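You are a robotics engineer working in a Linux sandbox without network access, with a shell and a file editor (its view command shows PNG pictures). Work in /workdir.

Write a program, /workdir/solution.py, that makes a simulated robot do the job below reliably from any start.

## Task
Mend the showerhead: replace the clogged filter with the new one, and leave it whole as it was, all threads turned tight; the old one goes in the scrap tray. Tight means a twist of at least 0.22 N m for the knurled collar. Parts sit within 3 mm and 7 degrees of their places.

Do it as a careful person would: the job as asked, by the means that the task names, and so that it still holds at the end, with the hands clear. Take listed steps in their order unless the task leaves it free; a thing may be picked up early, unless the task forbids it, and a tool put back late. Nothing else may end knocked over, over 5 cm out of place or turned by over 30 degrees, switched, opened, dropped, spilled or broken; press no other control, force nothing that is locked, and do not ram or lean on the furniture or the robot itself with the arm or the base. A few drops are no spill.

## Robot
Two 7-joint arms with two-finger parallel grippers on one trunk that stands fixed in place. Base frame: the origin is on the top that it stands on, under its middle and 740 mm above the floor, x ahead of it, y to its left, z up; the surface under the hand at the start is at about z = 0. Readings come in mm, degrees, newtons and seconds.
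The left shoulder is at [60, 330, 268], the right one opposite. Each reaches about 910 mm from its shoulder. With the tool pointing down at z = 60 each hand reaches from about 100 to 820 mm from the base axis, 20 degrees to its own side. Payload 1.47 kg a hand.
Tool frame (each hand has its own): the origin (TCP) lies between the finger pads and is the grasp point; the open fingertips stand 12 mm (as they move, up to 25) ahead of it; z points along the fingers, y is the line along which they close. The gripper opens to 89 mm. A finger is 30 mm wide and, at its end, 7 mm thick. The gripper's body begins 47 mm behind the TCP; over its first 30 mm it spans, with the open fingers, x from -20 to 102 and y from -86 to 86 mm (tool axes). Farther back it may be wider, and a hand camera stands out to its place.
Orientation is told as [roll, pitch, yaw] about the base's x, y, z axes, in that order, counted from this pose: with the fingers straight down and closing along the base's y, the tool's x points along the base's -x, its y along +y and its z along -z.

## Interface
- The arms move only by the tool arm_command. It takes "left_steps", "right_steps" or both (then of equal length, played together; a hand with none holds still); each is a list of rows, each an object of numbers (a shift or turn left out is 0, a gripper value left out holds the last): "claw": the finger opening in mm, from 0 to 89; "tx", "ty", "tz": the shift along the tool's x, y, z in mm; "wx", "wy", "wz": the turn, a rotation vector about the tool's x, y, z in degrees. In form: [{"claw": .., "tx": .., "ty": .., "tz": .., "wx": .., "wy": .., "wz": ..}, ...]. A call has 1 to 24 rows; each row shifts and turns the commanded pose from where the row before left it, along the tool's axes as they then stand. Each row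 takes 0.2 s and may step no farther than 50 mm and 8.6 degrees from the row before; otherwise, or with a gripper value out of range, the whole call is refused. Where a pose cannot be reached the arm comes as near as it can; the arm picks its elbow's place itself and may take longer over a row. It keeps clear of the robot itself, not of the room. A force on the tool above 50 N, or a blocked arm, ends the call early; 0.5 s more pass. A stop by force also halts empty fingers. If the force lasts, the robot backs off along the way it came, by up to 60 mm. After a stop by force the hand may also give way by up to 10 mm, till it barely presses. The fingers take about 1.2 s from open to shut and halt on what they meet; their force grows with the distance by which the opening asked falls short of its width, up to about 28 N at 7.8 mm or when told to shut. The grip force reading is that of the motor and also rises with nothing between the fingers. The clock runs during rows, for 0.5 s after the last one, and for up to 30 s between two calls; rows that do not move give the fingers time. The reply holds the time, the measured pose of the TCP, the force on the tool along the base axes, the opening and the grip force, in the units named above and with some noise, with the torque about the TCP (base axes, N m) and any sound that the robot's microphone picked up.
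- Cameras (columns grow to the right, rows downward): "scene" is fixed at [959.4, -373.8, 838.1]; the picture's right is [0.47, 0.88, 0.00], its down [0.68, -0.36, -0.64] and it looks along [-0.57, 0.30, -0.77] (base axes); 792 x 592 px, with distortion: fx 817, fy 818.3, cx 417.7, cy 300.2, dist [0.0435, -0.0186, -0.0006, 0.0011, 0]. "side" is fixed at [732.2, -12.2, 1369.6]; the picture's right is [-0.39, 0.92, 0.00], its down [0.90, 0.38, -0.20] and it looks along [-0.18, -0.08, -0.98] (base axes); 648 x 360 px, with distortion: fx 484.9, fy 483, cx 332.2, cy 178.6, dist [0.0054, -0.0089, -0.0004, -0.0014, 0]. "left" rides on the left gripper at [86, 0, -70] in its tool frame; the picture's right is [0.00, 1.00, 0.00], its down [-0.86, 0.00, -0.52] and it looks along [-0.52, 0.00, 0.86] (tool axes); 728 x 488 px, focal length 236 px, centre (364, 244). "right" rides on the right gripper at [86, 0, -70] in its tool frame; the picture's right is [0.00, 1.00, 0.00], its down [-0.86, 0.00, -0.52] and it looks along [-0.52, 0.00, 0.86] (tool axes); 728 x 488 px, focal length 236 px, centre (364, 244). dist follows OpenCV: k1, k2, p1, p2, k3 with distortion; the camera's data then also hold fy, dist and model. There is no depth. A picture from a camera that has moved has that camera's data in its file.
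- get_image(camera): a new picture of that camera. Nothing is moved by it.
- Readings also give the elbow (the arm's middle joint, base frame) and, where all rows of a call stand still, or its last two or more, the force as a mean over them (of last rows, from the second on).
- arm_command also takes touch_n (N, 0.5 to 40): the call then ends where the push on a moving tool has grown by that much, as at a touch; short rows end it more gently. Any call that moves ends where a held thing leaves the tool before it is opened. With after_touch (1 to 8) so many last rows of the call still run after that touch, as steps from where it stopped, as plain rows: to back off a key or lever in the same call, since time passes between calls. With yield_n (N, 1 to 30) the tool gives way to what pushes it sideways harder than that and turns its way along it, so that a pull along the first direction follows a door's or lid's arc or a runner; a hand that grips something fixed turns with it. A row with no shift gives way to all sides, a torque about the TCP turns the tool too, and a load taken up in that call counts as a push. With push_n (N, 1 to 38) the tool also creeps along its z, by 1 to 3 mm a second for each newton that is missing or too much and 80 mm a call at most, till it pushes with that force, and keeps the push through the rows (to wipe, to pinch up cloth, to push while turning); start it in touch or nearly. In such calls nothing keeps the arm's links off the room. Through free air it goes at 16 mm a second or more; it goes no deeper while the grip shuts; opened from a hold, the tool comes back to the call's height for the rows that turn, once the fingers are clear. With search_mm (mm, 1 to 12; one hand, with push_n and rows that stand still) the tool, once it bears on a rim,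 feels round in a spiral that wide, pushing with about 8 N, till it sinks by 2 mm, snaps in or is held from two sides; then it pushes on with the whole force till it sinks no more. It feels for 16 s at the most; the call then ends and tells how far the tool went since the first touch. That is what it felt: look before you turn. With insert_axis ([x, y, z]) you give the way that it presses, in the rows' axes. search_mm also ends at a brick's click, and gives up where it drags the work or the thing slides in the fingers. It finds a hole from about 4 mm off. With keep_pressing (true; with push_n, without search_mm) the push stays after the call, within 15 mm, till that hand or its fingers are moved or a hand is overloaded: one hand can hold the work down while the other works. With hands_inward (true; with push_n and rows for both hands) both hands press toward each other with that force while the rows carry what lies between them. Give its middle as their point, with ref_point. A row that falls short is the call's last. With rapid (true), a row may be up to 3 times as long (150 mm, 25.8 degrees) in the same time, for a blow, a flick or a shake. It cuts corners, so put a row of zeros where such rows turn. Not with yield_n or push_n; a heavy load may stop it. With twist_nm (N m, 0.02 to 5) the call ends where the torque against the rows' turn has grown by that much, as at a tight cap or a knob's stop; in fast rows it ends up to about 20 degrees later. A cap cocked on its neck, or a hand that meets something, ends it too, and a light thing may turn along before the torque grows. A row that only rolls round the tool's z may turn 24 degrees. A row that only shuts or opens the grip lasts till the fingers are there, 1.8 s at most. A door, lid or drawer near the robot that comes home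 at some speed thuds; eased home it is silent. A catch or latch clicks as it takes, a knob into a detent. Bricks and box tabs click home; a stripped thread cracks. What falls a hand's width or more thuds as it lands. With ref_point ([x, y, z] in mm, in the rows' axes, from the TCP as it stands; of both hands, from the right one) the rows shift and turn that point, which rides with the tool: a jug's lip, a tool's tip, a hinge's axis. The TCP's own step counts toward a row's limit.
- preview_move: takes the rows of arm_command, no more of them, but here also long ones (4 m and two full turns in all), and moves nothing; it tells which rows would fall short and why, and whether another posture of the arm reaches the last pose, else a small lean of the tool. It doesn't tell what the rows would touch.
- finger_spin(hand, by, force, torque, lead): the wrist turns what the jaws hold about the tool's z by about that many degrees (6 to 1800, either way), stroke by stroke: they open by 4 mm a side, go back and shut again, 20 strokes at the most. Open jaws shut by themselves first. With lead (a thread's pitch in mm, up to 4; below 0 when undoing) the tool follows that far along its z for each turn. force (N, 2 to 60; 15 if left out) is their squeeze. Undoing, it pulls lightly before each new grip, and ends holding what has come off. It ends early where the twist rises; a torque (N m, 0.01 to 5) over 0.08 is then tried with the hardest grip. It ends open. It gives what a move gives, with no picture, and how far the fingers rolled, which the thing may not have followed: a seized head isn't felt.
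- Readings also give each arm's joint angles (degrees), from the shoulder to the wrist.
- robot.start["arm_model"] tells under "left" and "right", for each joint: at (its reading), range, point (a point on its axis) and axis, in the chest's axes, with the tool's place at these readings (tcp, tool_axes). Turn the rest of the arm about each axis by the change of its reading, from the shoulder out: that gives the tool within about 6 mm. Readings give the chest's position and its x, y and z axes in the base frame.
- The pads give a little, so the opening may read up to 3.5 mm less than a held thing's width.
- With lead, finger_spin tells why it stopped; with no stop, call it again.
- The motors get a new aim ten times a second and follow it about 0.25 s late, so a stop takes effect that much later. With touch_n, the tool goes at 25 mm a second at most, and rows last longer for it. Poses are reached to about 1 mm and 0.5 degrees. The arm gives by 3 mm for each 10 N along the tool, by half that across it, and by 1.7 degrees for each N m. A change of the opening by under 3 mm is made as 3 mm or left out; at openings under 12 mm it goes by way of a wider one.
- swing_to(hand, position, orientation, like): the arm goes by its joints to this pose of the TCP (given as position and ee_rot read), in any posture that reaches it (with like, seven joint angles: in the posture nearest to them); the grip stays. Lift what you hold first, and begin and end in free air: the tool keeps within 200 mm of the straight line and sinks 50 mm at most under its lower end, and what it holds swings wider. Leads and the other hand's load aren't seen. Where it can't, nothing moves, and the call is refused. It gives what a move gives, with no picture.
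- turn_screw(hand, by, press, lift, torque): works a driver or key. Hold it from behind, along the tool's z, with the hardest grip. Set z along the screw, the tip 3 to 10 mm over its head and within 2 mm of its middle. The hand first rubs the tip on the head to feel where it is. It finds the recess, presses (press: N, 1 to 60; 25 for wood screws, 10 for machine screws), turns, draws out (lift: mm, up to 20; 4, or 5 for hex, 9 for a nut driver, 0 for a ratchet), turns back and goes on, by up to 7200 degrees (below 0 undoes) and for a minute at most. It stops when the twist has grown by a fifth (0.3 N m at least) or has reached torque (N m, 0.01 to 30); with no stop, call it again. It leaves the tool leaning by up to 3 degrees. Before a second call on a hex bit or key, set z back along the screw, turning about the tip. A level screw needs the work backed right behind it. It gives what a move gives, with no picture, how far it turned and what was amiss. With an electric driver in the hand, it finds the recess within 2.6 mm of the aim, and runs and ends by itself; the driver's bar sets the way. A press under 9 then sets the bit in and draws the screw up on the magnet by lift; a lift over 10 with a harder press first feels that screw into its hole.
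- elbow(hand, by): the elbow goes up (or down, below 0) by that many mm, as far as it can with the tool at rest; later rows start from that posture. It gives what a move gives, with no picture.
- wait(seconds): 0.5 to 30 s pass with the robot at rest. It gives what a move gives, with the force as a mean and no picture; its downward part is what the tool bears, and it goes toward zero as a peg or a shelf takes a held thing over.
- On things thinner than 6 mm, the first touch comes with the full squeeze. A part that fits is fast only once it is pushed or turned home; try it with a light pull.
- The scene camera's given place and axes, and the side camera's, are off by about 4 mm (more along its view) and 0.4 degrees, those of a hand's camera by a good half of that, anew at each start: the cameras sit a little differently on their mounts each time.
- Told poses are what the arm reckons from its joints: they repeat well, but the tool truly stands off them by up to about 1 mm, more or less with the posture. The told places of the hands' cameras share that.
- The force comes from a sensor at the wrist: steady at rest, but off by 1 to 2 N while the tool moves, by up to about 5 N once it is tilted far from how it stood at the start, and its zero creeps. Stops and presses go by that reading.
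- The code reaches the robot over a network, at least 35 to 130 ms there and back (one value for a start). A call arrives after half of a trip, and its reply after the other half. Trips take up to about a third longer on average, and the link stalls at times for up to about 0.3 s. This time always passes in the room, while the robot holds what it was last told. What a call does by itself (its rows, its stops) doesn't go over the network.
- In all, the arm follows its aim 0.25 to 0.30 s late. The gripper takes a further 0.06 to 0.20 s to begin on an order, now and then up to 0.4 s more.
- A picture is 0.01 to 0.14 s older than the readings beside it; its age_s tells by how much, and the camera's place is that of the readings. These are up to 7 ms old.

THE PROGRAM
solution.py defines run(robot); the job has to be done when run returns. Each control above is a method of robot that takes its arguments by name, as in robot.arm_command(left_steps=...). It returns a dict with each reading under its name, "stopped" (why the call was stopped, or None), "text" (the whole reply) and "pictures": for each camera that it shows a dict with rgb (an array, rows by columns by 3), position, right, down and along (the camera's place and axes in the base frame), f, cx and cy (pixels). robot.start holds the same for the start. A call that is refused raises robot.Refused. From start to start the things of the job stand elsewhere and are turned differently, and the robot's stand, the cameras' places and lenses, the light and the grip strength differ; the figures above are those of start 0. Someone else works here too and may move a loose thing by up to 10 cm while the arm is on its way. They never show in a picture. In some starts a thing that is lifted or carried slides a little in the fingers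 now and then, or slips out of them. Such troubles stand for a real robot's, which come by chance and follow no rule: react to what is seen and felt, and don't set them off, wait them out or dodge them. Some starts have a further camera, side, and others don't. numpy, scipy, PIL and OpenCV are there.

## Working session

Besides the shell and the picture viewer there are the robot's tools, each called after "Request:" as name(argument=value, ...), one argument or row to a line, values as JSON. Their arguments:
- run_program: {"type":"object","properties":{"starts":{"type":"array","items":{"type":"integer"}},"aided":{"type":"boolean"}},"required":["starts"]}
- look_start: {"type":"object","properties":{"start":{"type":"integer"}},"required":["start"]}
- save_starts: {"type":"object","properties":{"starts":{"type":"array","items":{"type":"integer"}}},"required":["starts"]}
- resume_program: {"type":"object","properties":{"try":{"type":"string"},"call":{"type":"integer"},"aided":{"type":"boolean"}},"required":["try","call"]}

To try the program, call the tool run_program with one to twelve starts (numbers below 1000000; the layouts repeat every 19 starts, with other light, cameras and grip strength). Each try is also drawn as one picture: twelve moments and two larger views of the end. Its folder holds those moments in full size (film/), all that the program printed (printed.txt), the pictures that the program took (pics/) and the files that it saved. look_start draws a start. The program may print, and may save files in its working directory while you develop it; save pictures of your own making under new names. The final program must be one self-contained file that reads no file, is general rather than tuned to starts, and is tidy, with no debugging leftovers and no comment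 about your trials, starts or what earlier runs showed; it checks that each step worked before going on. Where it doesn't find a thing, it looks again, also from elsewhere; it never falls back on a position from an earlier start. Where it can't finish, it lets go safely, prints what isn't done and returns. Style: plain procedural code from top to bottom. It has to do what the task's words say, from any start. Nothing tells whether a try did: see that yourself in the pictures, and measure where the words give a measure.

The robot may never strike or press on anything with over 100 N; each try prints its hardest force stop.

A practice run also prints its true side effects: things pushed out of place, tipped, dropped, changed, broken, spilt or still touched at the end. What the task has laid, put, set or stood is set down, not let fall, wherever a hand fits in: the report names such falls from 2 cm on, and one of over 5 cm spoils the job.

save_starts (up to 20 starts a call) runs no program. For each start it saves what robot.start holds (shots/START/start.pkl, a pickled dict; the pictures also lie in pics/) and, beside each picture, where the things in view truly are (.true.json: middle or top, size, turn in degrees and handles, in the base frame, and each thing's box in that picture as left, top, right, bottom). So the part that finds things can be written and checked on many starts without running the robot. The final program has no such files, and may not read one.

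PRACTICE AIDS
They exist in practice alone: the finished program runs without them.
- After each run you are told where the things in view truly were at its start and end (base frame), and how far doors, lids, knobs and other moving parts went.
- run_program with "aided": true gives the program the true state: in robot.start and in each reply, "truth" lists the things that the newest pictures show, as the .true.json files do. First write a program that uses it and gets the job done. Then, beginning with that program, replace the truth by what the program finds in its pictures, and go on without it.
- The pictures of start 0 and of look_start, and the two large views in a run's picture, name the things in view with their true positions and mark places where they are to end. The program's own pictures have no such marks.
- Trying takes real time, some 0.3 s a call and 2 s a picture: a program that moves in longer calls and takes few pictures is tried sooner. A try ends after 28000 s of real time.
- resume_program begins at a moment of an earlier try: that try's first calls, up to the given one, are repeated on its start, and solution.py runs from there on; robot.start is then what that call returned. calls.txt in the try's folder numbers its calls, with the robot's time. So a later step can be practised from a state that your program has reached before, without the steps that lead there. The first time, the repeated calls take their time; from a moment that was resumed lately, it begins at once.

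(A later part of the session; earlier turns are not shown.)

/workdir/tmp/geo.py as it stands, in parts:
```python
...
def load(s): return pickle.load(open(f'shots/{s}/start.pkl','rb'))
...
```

View /workdir/tmp/a.png

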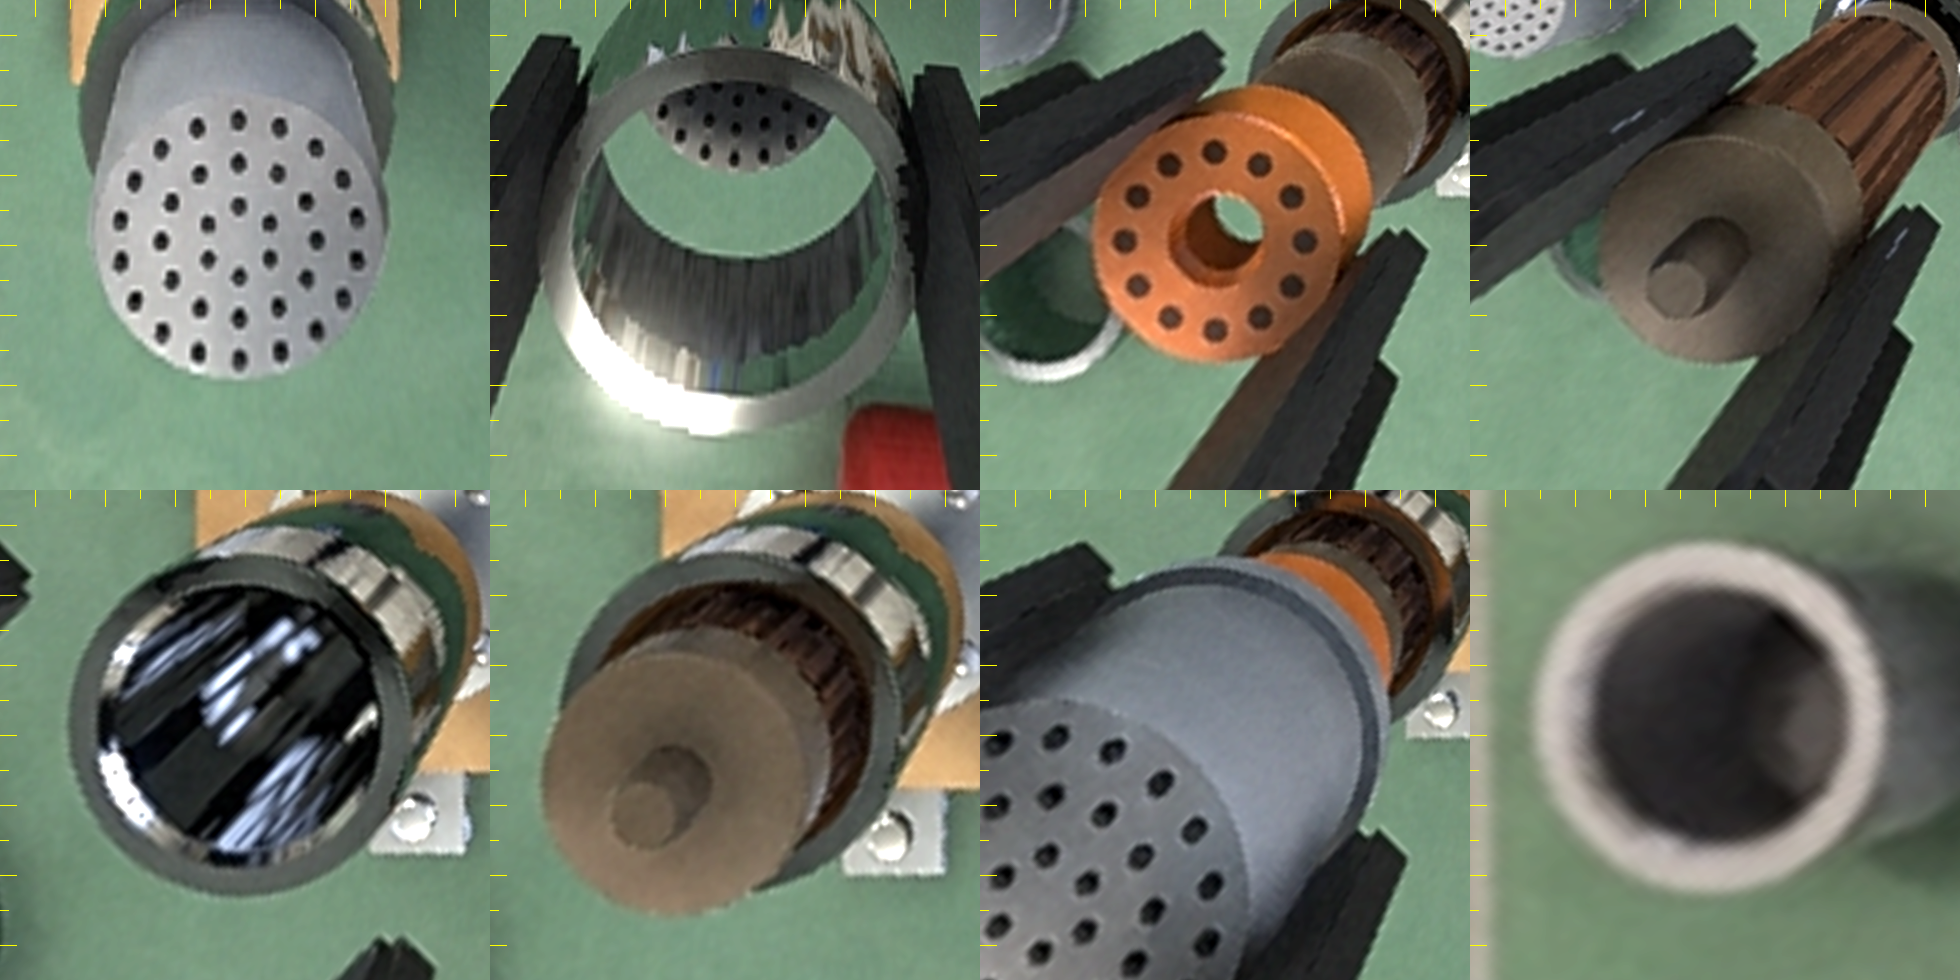

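```bash
cd /workdir; ls; ls tmp runs; cat tmp/lib.py; cat tmp/geo.py; cat tmp/mont.py; cat solution.py
```

```text
pics
runs
shots
solution.py
start0
tmp
runs:
002_start2
003_start2
004_start2
005_start2
006_start2
007_start0
008_start0
009_start0
010_start0
011_start0
012_start0
013_start0
014_start0

tmp:
a.png
b.png
g1.py
g2.py
g3.py
geo.py
lib.py
m.py
m0.png
m1.png
m2.png
m3.png
mont.py
import numpy as np, cv2
from scipy.spatial.transform import Rotation as Rot
R0=np.diag([-1.,1,-1])
S={}
def rmat(rpy): return Rot.from_euler('xyz',rpy,degrees=True).as_matrix()@R0
def init(robot): S['r']=robot; S['last']=robot.start
def pose(h):
    r=S['last']; return np.array(r[h+'_position'],float), rmat(r[h+'_ee_rot'])
def call(name,**k):
    r=getattr(S['r'],name)(**k)
    if 'left_position' in r or 'right_position' in r: S['last']={**S['last'],**r}
    return r
def show(r,h,tag=''):
    print(tag,'t',r.get('t'),'p',r.get(h+'_position'),'rot',r.get(h+'_ee_rot'),'F',r.get(h+'_wrist_force'),'T',r.get(h+'_torque'),'w',r.get(h+'_width'),'ff',r.get(h+'_finger_force'),'j',r.get(h+'_joint angles'),'stop',r.get('stopped'))
def rows_to(p0,Ra,p1,Rb,step=40,ang=8,claw=None):
    rv=Rot.from_matrix(Ra.T@Rb).as_rotvec(degrees=True)
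    n=int(max(1,np.ceil(np.linalg.norm(p1-p0)/step),np.ceil(np.linalg.norm(rv)/ang)))
    rows=[];R=Ra
    for i in range(n):
        d=R.T@(p1-p0)/n; w=rv/n
        row=dict(tx=d[0],ty=d[1],tz=d[2],wx=w[0],wy=w[1],wz=w[2])
        row={k:float(v) for k,v in row.items()}
        if claw is not None: row['claw']=claw
        rows.append(row); R=R@Rot.from_rotvec(w,degrees=True).as_matrix()
    return rows
def goto(h,p,rpy=None,step=40,claw=None,**k):
    p0,Ra=pose(h); Rb=Ra if rpy is None else rmat(rpy)
    rows=rows_to(p0,Ra,np.array(p,float),Rb,step,claw=claw)
    for i in range(0,len(rows),24):
        r=call('arm_command',**{h+'_steps':rows[i:i+24]},**k)
        if r['stopped']: break
    show(r,h,'goto'); return r
def grip(h,w):
    r=call('arm_command',**{h+'_steps':[{'claw':w}]}); show(r,h,'grip'); return r
def pic(c):
    r=call('get_image',camera=c); return r
def tip(w): return 12+np.sqrt(55**2-(35.465-(89-w)/2)**2)-42.039
def truth():
    for t in S['last'].get('truth',[]):
        if t['name']!='leaflet': print('   ',t)
def spin(h,**k):
    r=call('finger_spin',hand=h,**k); show(r,h,'spin'); print({k:v for k,v in r.items() if not k.startswith(('left_','right_','chest','text','truth','pictures'))}); return r
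def cmd(h,rows,tag='cmd',**k):
    r=call('arm_command',**{h+'_steps':rows},**k); show(r,h,tag)
    ex={k:v for k,v in r.items() if not k.startswith(('left_','right_','chest','text','truth','pictures')) and k not in('t','stopped') and 'allow' not in k}
    if ex: print('      ',ex)
    return r
def tr(name):
    for t in S['last'].get('truth',[]):
        if t['name']==name: print('     ',t)
def T(name):
    for t in S['last'].get('truth',[]):
        if t['name']==name: return np.array(t.get('centre',t.get('top')),float)
class Stop(Exception): pass
def go(h,p,rpy=None,**k):
    r=goto(h,p,rpy,**k)
    if r['stopped']: pic(h);pic('scene');truth(); raise Stop()
    return r
import pickle,json,numpy as np,cv2
def proj(pic,P):
    P=np.asarray(P,float)-pic['position']
    z=P@pic['along']; x=P@pic['right']/z; y=P@pic['down']/z
    if 'dist' in pic:
        k1,k2,p1,p2,k3=pic['dist']; r=x*x+y*y; g=1+k1*r+k2*r*r+k3*r**3
        x,y=x*g+2*p1*x*y+p2*(r+2*x*x),y*g+p1*(r+2*y*y)+2*p2*x*y
    return np.stack([pic['cx']+pic['f']*x,pic['cy']+pic.get('fy',pic['f'])*y],-1)
def load(s): return pickle.load(open(f'shots/{s}/start.pkl','rb'))
def line(im,pic,P,col,sc=1):
    cv2.polylines(im,[np.round((proj(pic,P)+.5)*sc-.5).astype(np.int32)],False,col,1,cv2.LINE_AA)
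def circ(c,r):
    a=np.linspace(0,2*np.pi,40); return np.array(c)+r*np.stack([np.cos(a),np.sin(a),0*a],-1)
def box(im,pic,lo,hi,col,R=np.eye(3),p=np.zeros(3),sc=1):
    for a in range(3):
        for i in (0,1):
            for j in (0,1):
                A=np.zeros((2,3)); A[:,a]=lo[a],hi[a]; A[:,(a+1)%3]=(lo,hi)[i][(a+1)%3]; A[:,(a+2)%3]=(lo,hi)[j][(a+2)%3]
                line(im,pic,A@R.T+p,col,sc)
def ray(pic,u,v):
    x=(u-pic['cx'])/pic['f'];y=(v-pic['cy'])/pic.get('fy',pic['f'])
    r=x*x+y*y
    if 'dist' in pic: g=1+pic['dist'][0]*r+pic['dist'][1]*r*r; x/=g;y/=g
    return np.array(pic['along'])+x*np.array(pic['right'])+y*np.array(pic['down'])
def hit(pic,u,v,ax,val):
    d=ray(pic,u,v);o=np.array(pic['position']);return o+d*(val-o[ax])/d[ax]
def pic(path):
    d=json.load(open(path+'.json')); d['rgb']=cv2.imread(path+'.png')[:,:,::-1].copy(); return d
import sys,cv2,numpy as np,os
# mont.py out cols scale files...
out,cols,sc=sys.argv[1],int(sys.argv[2]),float(sys.argv[3])
crop=None
fs=sys.argv[4:]
if ',' in fs[0]: crop=list(map(int,fs[0].split(',')));fs=fs[1:]
ims=[]
for f in fs:
    im=cv2.imread(f)
    if crop: im=im[crop[1]:crop[3],crop[0]:crop[2]]
    im=cv2.resize(im,None,fx=sc,fy=sc,interpolation=cv2.INTER_CUBIC if sc>1 else cv2.INTER_AREA)
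    p=f.split('/'); cv2.putText(im,(p[1] if len(p)>2 else '')+' '+p[-1][:-4],(4,14),0,.5,(0,255,255),1)
    ims.append(im)
H=max(i.shape[0] for i in ims);W=max(i.shape[1] for i in ims)
rows=(len(ims)+cols-1)//cols
M=np.zeros((H*rows,W*cols,3),np.uint8)
for k,i in enumerate(ims): M[k//cols*H:k//cols*H+i.shape[0],k%cols*W:k%cols*W+i.shape[1]]=i
cv2.imwrite(out,M)
import numpy as np, cv2
from scipy.spatial.transform import Rotation as Rot
R0=np.diag([-1.,1,-1])
S={}
def rmat(rpy): return Rot.from_euler('xyz',rpy,degrees=True).as_matrix()@R0
def init(robot): S['r']=robot; S['last']=robot.start
def pose(h):
    r=S['last']; return np.array(r[h+'_position'],float), rmat(r[h+'_ee_rot'])
def call(name,**k):
    r=getattr(S['r'],name)(**k)
    if 'left_position' in r or 'right_position' in r: S['last']={**S['last'],**r}
    return r
def show(r,h,tag=''):
    print(tag,'t',r.get('t'),'p',r.get(h+'_position'),'rot',r.get(h+'_ee_rot'),'F',r.get(h+'_wrist_force'),'T',r.get(h+'_torque'),'w',r.get(h+'_width'),'ff',r.get(h+'_finger_force'),'j',r.get(h+'_joint angles'),'stop',r.get('stopped'))
def rows_to(p0,Ra,p1,Rb,step=40,ang=8,claw=None):
    rv=Rot.from_matrix(Ra.T@Rb).as_rotvec(degrees=True)
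    n=int(max(1,np.ceil(np.linalg.norm(p1-p0)/step),np.ceil(np.linalg.norm(rv)/ang)))
    rows=[];R=Ra
    for i in range(n):
        d=R.T@(p1-p0)/n; w=rv/n
        row=dict(tx=d[0],ty=d[1],tz=d[2],wx=w[0],wy=w[1],wz=w[2])
        row={k:float(v) for k,v in row.items()}
        if claw is not None: row['claw']=claw
        rows.append(row); R=R@Rot.from_rotvec(w,degrees=True).as_matrix()
    return rows
def goto(h,p,rpy=None,step=40,claw=None,**k):
    p0,Ra=pose(h); Rb=Ra if rpy is None else rmat(rpy)
    rows=rows_to(p0,Ra,np.array(p,float),Rb,step,claw=claw)
    for i in range(0,len(rows),24):
        r=call('arm_command',**{h+'_steps':rows[i:i+24]},**k)
        if r['stopped']: break
    show(r,h,'goto'); return r
def grip(h,w):
    r=call('arm_command',**{h+'_steps':[{'claw':w}]}); show(r,h,'grip'); return r
def pic(c):
    r=call('get_image',camera=c); return r
def tip(w): return 12+np.sqrt(55**2-(35.465-(89-w)/2)**2)-42.039
def truth():
    for t in S['last'].get('truth',[]):
        if t['name']!='leaflet': print('   ',t)
def spin(h,**k):
    r=call('finger_spin',hand=h,**k); show(r,h,'spin'); print({k:v for k,v in r.items() if not k.startswith(('left_','right_','chest','text','truth','pictures'))}); return r
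def cmd(h,rows,tag='cmd',**k):
    r=call('arm_command',**{h+'_steps':rows},**k); show(r,h,tag)
    ex={k:v for k,v in r.items() if not k.startswith(('left_','right_','chest','text','truth','pictures')) and k not in('t','stopped') and 'allow' not in k}
    if ex: print('      ',ex)
    return r
def tr(name):
    for t in S['last'].get('truth',[]):
        if t['name']==name: print('     ',t)
def T(name):
    for t in S['last'].get('truth',[]):
        if t['name']==name: return np.array(t.get('centre',t.get('top')),float)
class Stop(Exception): pass
def go(h,p,rpy=None,**k):
    r=goto(h,p,rpy,**k)
    if r['stopped']: pic(h);pic('scene');truth(); raise Stop()
    return r
def run(robot):
    init(robot)
    h='right'
    p0,R=pose(h); z0=p0[2]
    w=robot.start['right_width']
    depth={160:60,159:60,140:22,150:38,145:50}[int(round(z0))]
    for ax in ('tx','ty'):
      for d in (1.5,2.5,3.5,5,-1.5,-2.5,-3.5,-5):
        call('arm_command',right_steps=[{ax:d}])
        r=call('arm_command',right_steps=[{'tz':depth/15}]*15,touch_n=5)
        p,R=pose(h)
        print(ax,d,'end off',np.round(R.T@(p-p0),1),'z',p[2],'F',r['right_wrist_force'],r['right_width'],bool(r['stopped']))
        up=z0-p[2] if r['stopped'] else depth
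        r=call('arm_command',right_steps=[{'tz':-up/5}]*5+[{ax:-d}])
        if r['stopped']: print(r['stopped']); return
    pic(h); truth()
```

View /workdir/start0/pics/000_scene.png

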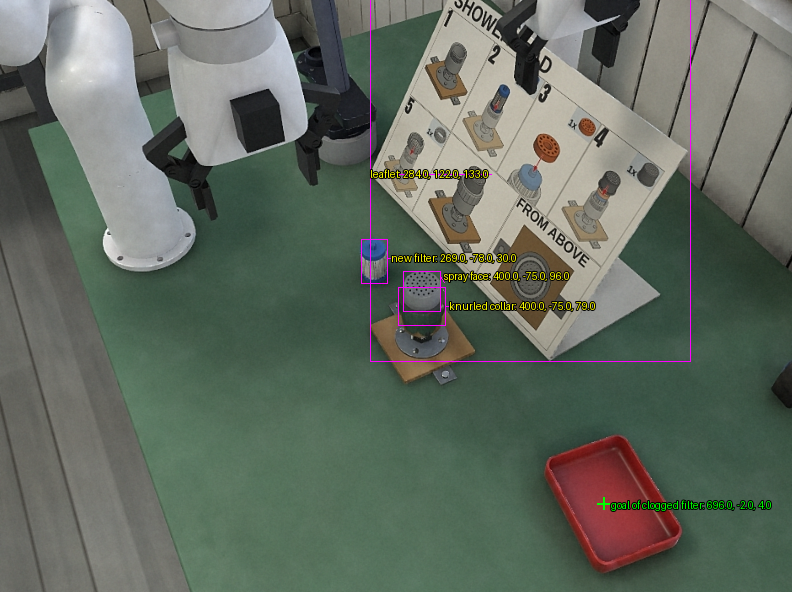

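```bash
cd /workdir; ls shots/0 shots/0/pics shots/1/pics; cat shots/0/pics/*scene.true.json; python3 - <<'E'
import pickle
for s in range(19):
    d=pickle.load(open(f'shots/{s}/start.pkl','rb'))
    print(s,{k:(v['rgb'].shape[:2],round(v['f'])) for k,v in d['pictures'].items()}, d['pictures']['scene']['position'], d['pictures'].get('side',{}).get('position'), d['chest position'])
E
python3 tmp/mont.py tmp/m0.png 4 0.5 $(for s in 0 1 2 3 4 5 6 7 8 9 10 11; do ls shots/$s/pics/*scene.png; done)
python3 tmp/mont.py tmp/m1.png 4 0.5 $(for s in 12 13 14 15 16 17 18; do ls shots/$s/pics/*scene.png; done)
```

```text
shots/0:
pics
start.pkl

shots/0/pics:
000_left.json
000_left.png
000_left.true.json
000_right.json
000_right.png
000_right.true.json
000_scene.json
000_scene.png
000_scene.true.json
000_side.json
000_side.png
000_side.true.json

shots/1/pics:
000_left.json
000_left.png
000_left.true.json
000_right.json
000_right.png
000_right.true.json
000_scene.json
000_scene.png
000_scene.true.json
000_side.json
000_side.png
000_side.true.json
{"time_s": 0.0, "things": [{"name": "new filter", "centre": [269.0, -78.0, 30.0], "size": [36.0, 36.0, 60.0], "yaw": 75.0, "tilt": 0, "foot_top_z": [0.0, 60.0], "box": [361, 239, 387, 283]}, {"name": "spray face", "centre": [400.0, -75.0, 96.0], "size": [49.0, 49.0, 30.0], "yaw": 0.0, "tilt": 0, "foot_top_z": [81.0, 112.0], "box": [403, 271, 440, 311]}, {"name": "knurled collar", "centre": [400.0, -75.0, 79.0], "size": [58.0, 58.0, 20.0], "yaw": 0.0, "tilt": 0, "foot_top_z": [69.0, 89.0], "box": [398, 287, 445, 325]}, {"name": "scrap tray", "top": [696.0, -2.0, 4.0], "size": [124.0, 94.0], "yaw": -7.0}, {"name": "leaflet", "centre": [284.0, 122.0, 133.0], "size": [420.0, 193.0, 265.0], "yaw": 6.0, "tilt": 0, "foot_top_z": [0.0, 265.0],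 "box": [370, -13, 690, 361]}]}0 {'scene': ((592, 792), 817), 'right': ((488, 728), 236), 'left': ((488, 728), 236), 'side': ((360, 648), 485)} [ 959.4 -373.8  838.1] [ 732.2  -12.2 1369.6] [0.0, -0.0, 267.8]
1 {'scene': ((592, 792), 732), 'right': ((488, 728), 236), 'left': ((488, 728), 236), 'side': ((360, 648), 381)} [-237.5  261.1  641.3] [ 132.5 -184.4 1030.7] [-0.0, 0.1, 268.0]
2 {'scene': ((592, 792), 694), 'right': ((488, 728), 236), 'left': ((488, 728), 236), 'side': ((360, 648), 485)} [1042.7 -319.6  800.8] [ 528.8 -470.8 1287.9] [0.0, 0.0, 268.0]
3 {'scene': ((592, 792), 817), 'right': ((488, 728), 236), 'left': ((488, 728), 236), 'side': ((360, 648), 485)} [-210.4 -374.2  881.6] [-246.6   99.9 1372.4] [-0.1, 0.0, 268.1]
4 {'scene': ((592, 792), 719), 'right': ((488, 728), 236), 'left': ((488, 728), 236), 'side': ((360, 648), 431)} [ 520.5 -518.4  604.8] [-36.3 101.9 988.2] [0.1, -0.0, 267.9]
5 {'scene': ((592, 792), 695), 'right': ((488, 728), 236), 'left': ((488, 728), 236), 'side': ((360, 648), 485)} [249.9 565.3 706.5] [  44.5 -137.  1015.1] [0.1, -0.1, 268.0]
6 {'scene': ((592, 792), 817), 'right': ((488, 728), 236), 'left': ((488, 728), 236), 'side': ((360, 648), 313)} [   59.5 -1021.6   790.7] [  -6.4  -69.4 1051.2] [0.2, -0.0, 268.1]
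7 {'scene': ((592, 792), 817), 'right': ((488, 728), 236), 'left': ((488, 728), 236), 'side': ((360, 648), 385)} [ 906.8 -485.2  830.6] [ 351.8  -87.7 1018.1] [-0.0, 0.2, 267.9]
8 {'scene': ((592, 792), 725), 'right': ((488, 728), 236), 'left': ((488, 728), 236), 'side': ((360, 648), 485)} [-161.6  314.4  867.5] [1156.7  435.   527.5] [0.1, -0.1, 268.0]
9 {'scene': ((592, 792), 817), 'right': ((488, 728), 236), 'left': ((488, 728), 236), 'side': ((360, 648), 485)} [753.7 962.3 901.4] [316.  494.  933.2] [-0.1, -0.1, 268.0]
10 {'scene': ((592, 792), 709), 'right': ((488, 728), 236), 'left': ((488, 728), 236), 'side': ((360, 648), 411)} [ 822.9 -536.4  835.6] [ 217.1 -205.8  982.3] [-0.1, -0.1, 268.0]
11 {'scene': ((592, 792), 675), 'right': ((488, 728), 236), 'left': ((488, 728), 236), 'side': ((360, 648), 485)} [-153.6 -492.   829.6] [-30.6 134.8 993. ] [-0.0, -0.2, 268.1]
12 {'scene': ((592, 792), 817), 'right': ((488, 728), 236), 'left': ((488, 728), 236), 'side': ((360, 648), 416)} [ 546.9 1184.9  806.9] [157.4 -24.  949.9] [0.1, -0.1, 267.8]
13 {'scene': ((592, 792), 759), 'right': ((488, 728), 236), 'left': ((488, 728), 236), 'side': ((360, 648), 485)} [ 979.2 -369.5  885.8] [ 308.6 -107.5 1410.6] [0.1, 0.2, 268.2]
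14 {'scene': ((592, 792), 785), 'right': ((488, 728), 236), 'left': ((488, 728), 236), 'side': ((360, 648), 358)} [-31.2 457.2 841.2] [ -27.8 -202.5  934.9] [0.1, 0.1, 268.2]
15 {'scene': ((592, 792), 726), 'right': ((488, 728), 236), 'left': ((488, 728), 236), 'side': ((360, 648), 359)} [-243.8 -898.3  716.3] [ 258.1 -288.1 1080.4] [0.2, 0.1, 268.0]
16 {'scene': ((592, 792), 785), 'right': ((488, 728), 236), 'left': ((488, 728), 236), 'side': ((360, 648), 485)} [1251.  -318.4  767.3] [ 625.4 -296.1 1060.7] [-0.0, -0.1, 268.0]
17 {'scene': ((592, 792), 714), 'right': ((488, 728), 236), 'left': ((488, 728), 236), 'side': ((360, 648), 329)} [ 595.2 -338.5  685.5] [-109.6  -59.  1002.6] [-0.0, 0.0, 268.0]
18 {'scene': ((592, 792), 763), 'right': ((488, 728), 236), 'left': ((488, 728), 236), 'side': ((360, 648), 399)} [1142.1 -638.6  700.8] [ 468.2 -417.5 1098.1] [0.0, -0.1, 268.1]
```

View /workdir/tmp/m0.png

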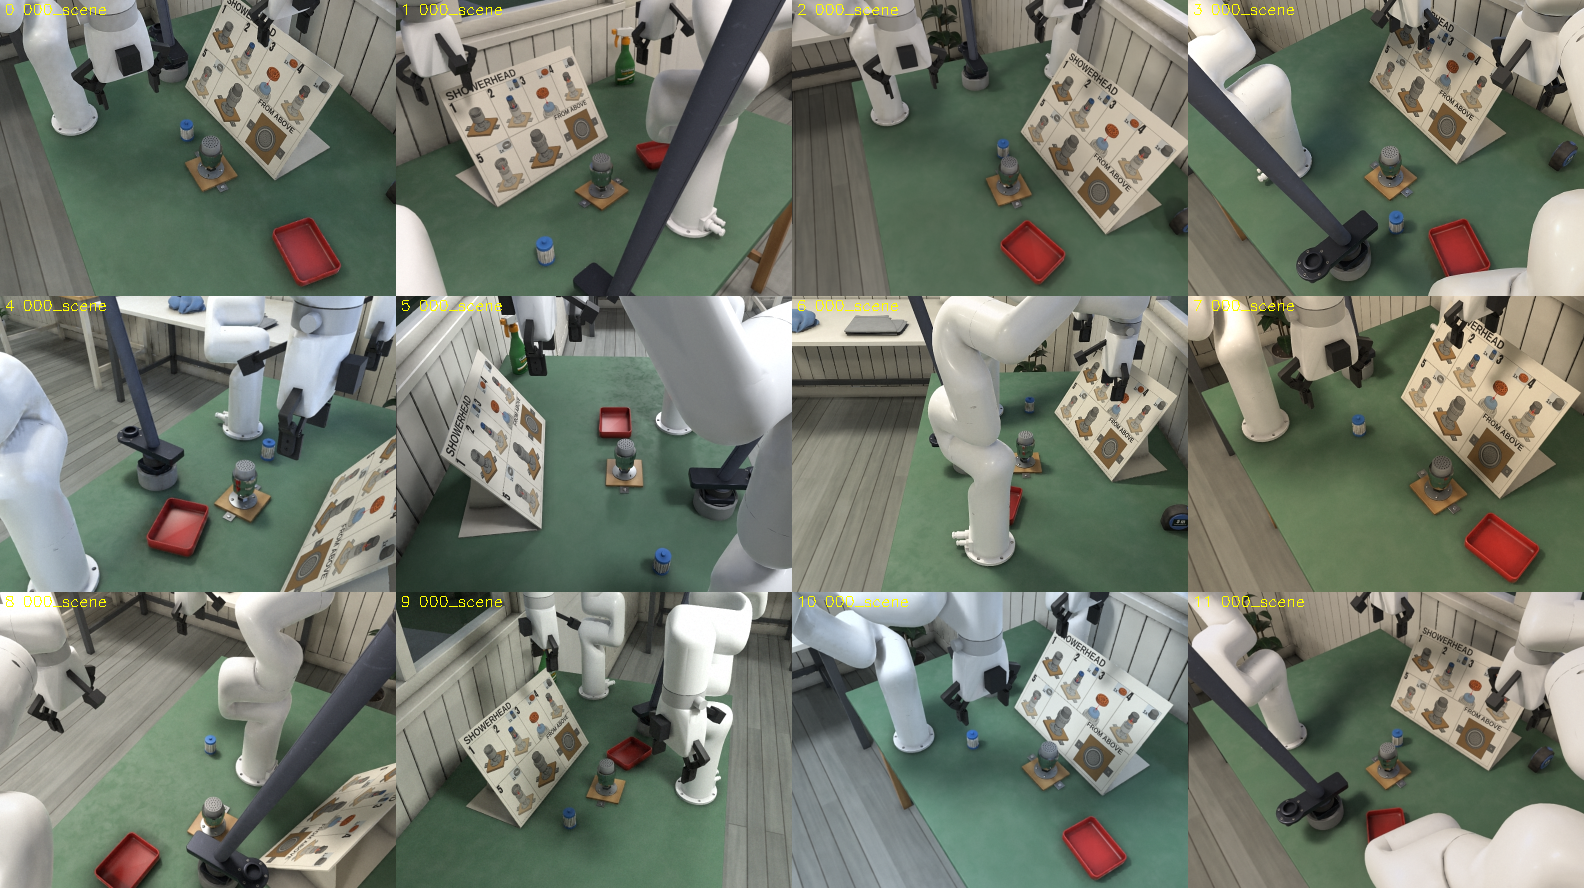

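View /workdir/tmp/m1.png

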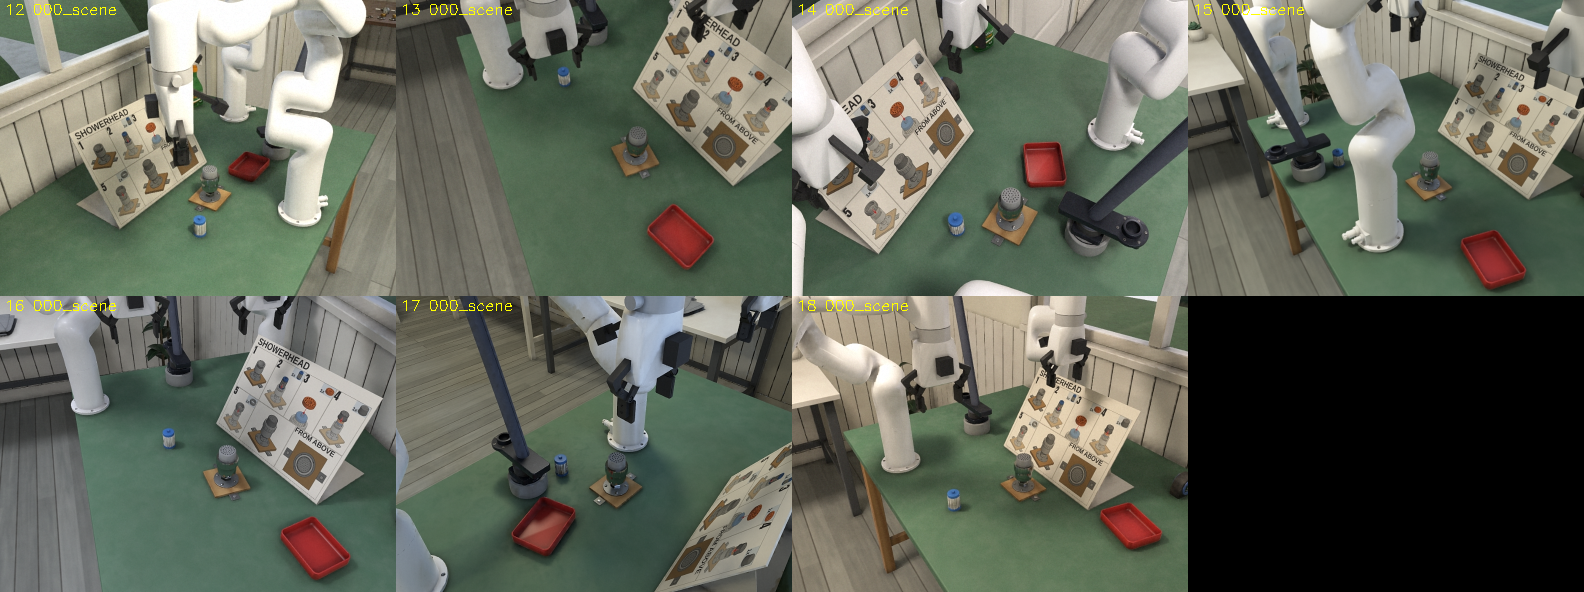

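```bash
cd /workdir; ls runs/007_start0/pics/*right.png runs/008_start0/pics/*right.png | tr '\n' ' '; python3 tmp/mont.py tmp/m0.png 4 1 164,130,564,488 $(ls runs/007_start0/pics/*right.png | head -16);  python3 tmp/mont.py tmp/m1.png 4 1 164,130,564,488 $(ls runs/008_start0/pics/*right.png | head -16)
```

```text
runs/007_start0/pics/000_right.png runs/007_start0/pics/002_right.png runs/007_start0/pics/004_right.png runs/007_start0/pics/007_right.png runs/007_start0/pics/009_right.png runs/007_start0/pics/083_right.png runs/007_start0/pics/090_right.png runs/007_start0/pics/093_right.png runs/007_start0/pics/097_right.png runs/007_start0/pics/100_right.png runs/007_start0/pics/102_right.png runs/007_start0/pics/107_right.png runs/007_start0/pics/111_right.png runs/007_start0/pics/114_right.png runs/007_start0/pics/118_right.png runs/007_start0/pics/120_right.png runs/007_start0/pics/124_right.png runs/007_start0/pics/128_right.png runs/007_start0/pics/131_right.png runs/007_start0/pics/135_right.png runs/007_start0/pics/137_right.png runs/007_start0/pics/139_right.png runs/007_start0/pics/143_right.png runs/007_start0/pics/146_right.png runs/007_start0/pics/148_right.png runs/007_start0/pics/150_right.png runs/007_start0/pics/154_right.png runs/007_start0/pics/157_right.png runs/007_start0/pics/160_right.png runs/007_start0/pics/164_right.png runs/007_start0/pics/166_right.png runs/008_start0/pics/167_right.png runs/008_start0/pics/171_right.png runs/008_start0/pics/176_right.png runs/008_start0/pics/180_right.png runs/008_start0/pics/183_right.png runs/008_start0/pics/186_right.png runs/008_start0/pics/189_right.png runs/008_start0/pics/193_right.png runs/008_start0/pics/198_right.png runs/008_start0/pics/200_right.png runs/008_start0/pics/203_right.png runs/008_start0/pics/207_right.png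 runs/008_start0/pics/211_right.png runs/008_start0/pics/215_right.png runs/008_start0/pics/218_right.png runs/008_start0/pics/221_right.png runs/008_start0/pics/224_right.png runs/008_start0/pics/228_right.png runs/008_start0/pics/233_right.png runs/008_start0/pics/237_right.png runs/008_start0/pics/239_right.png runs/008_start0/pics/245_right.png runs/008_start0/pics/251_right.png runs/008_start0/pics/256_right.png runs/008_start0/pics/262_right.png runs/008_start0/pics/267_right.png 
```

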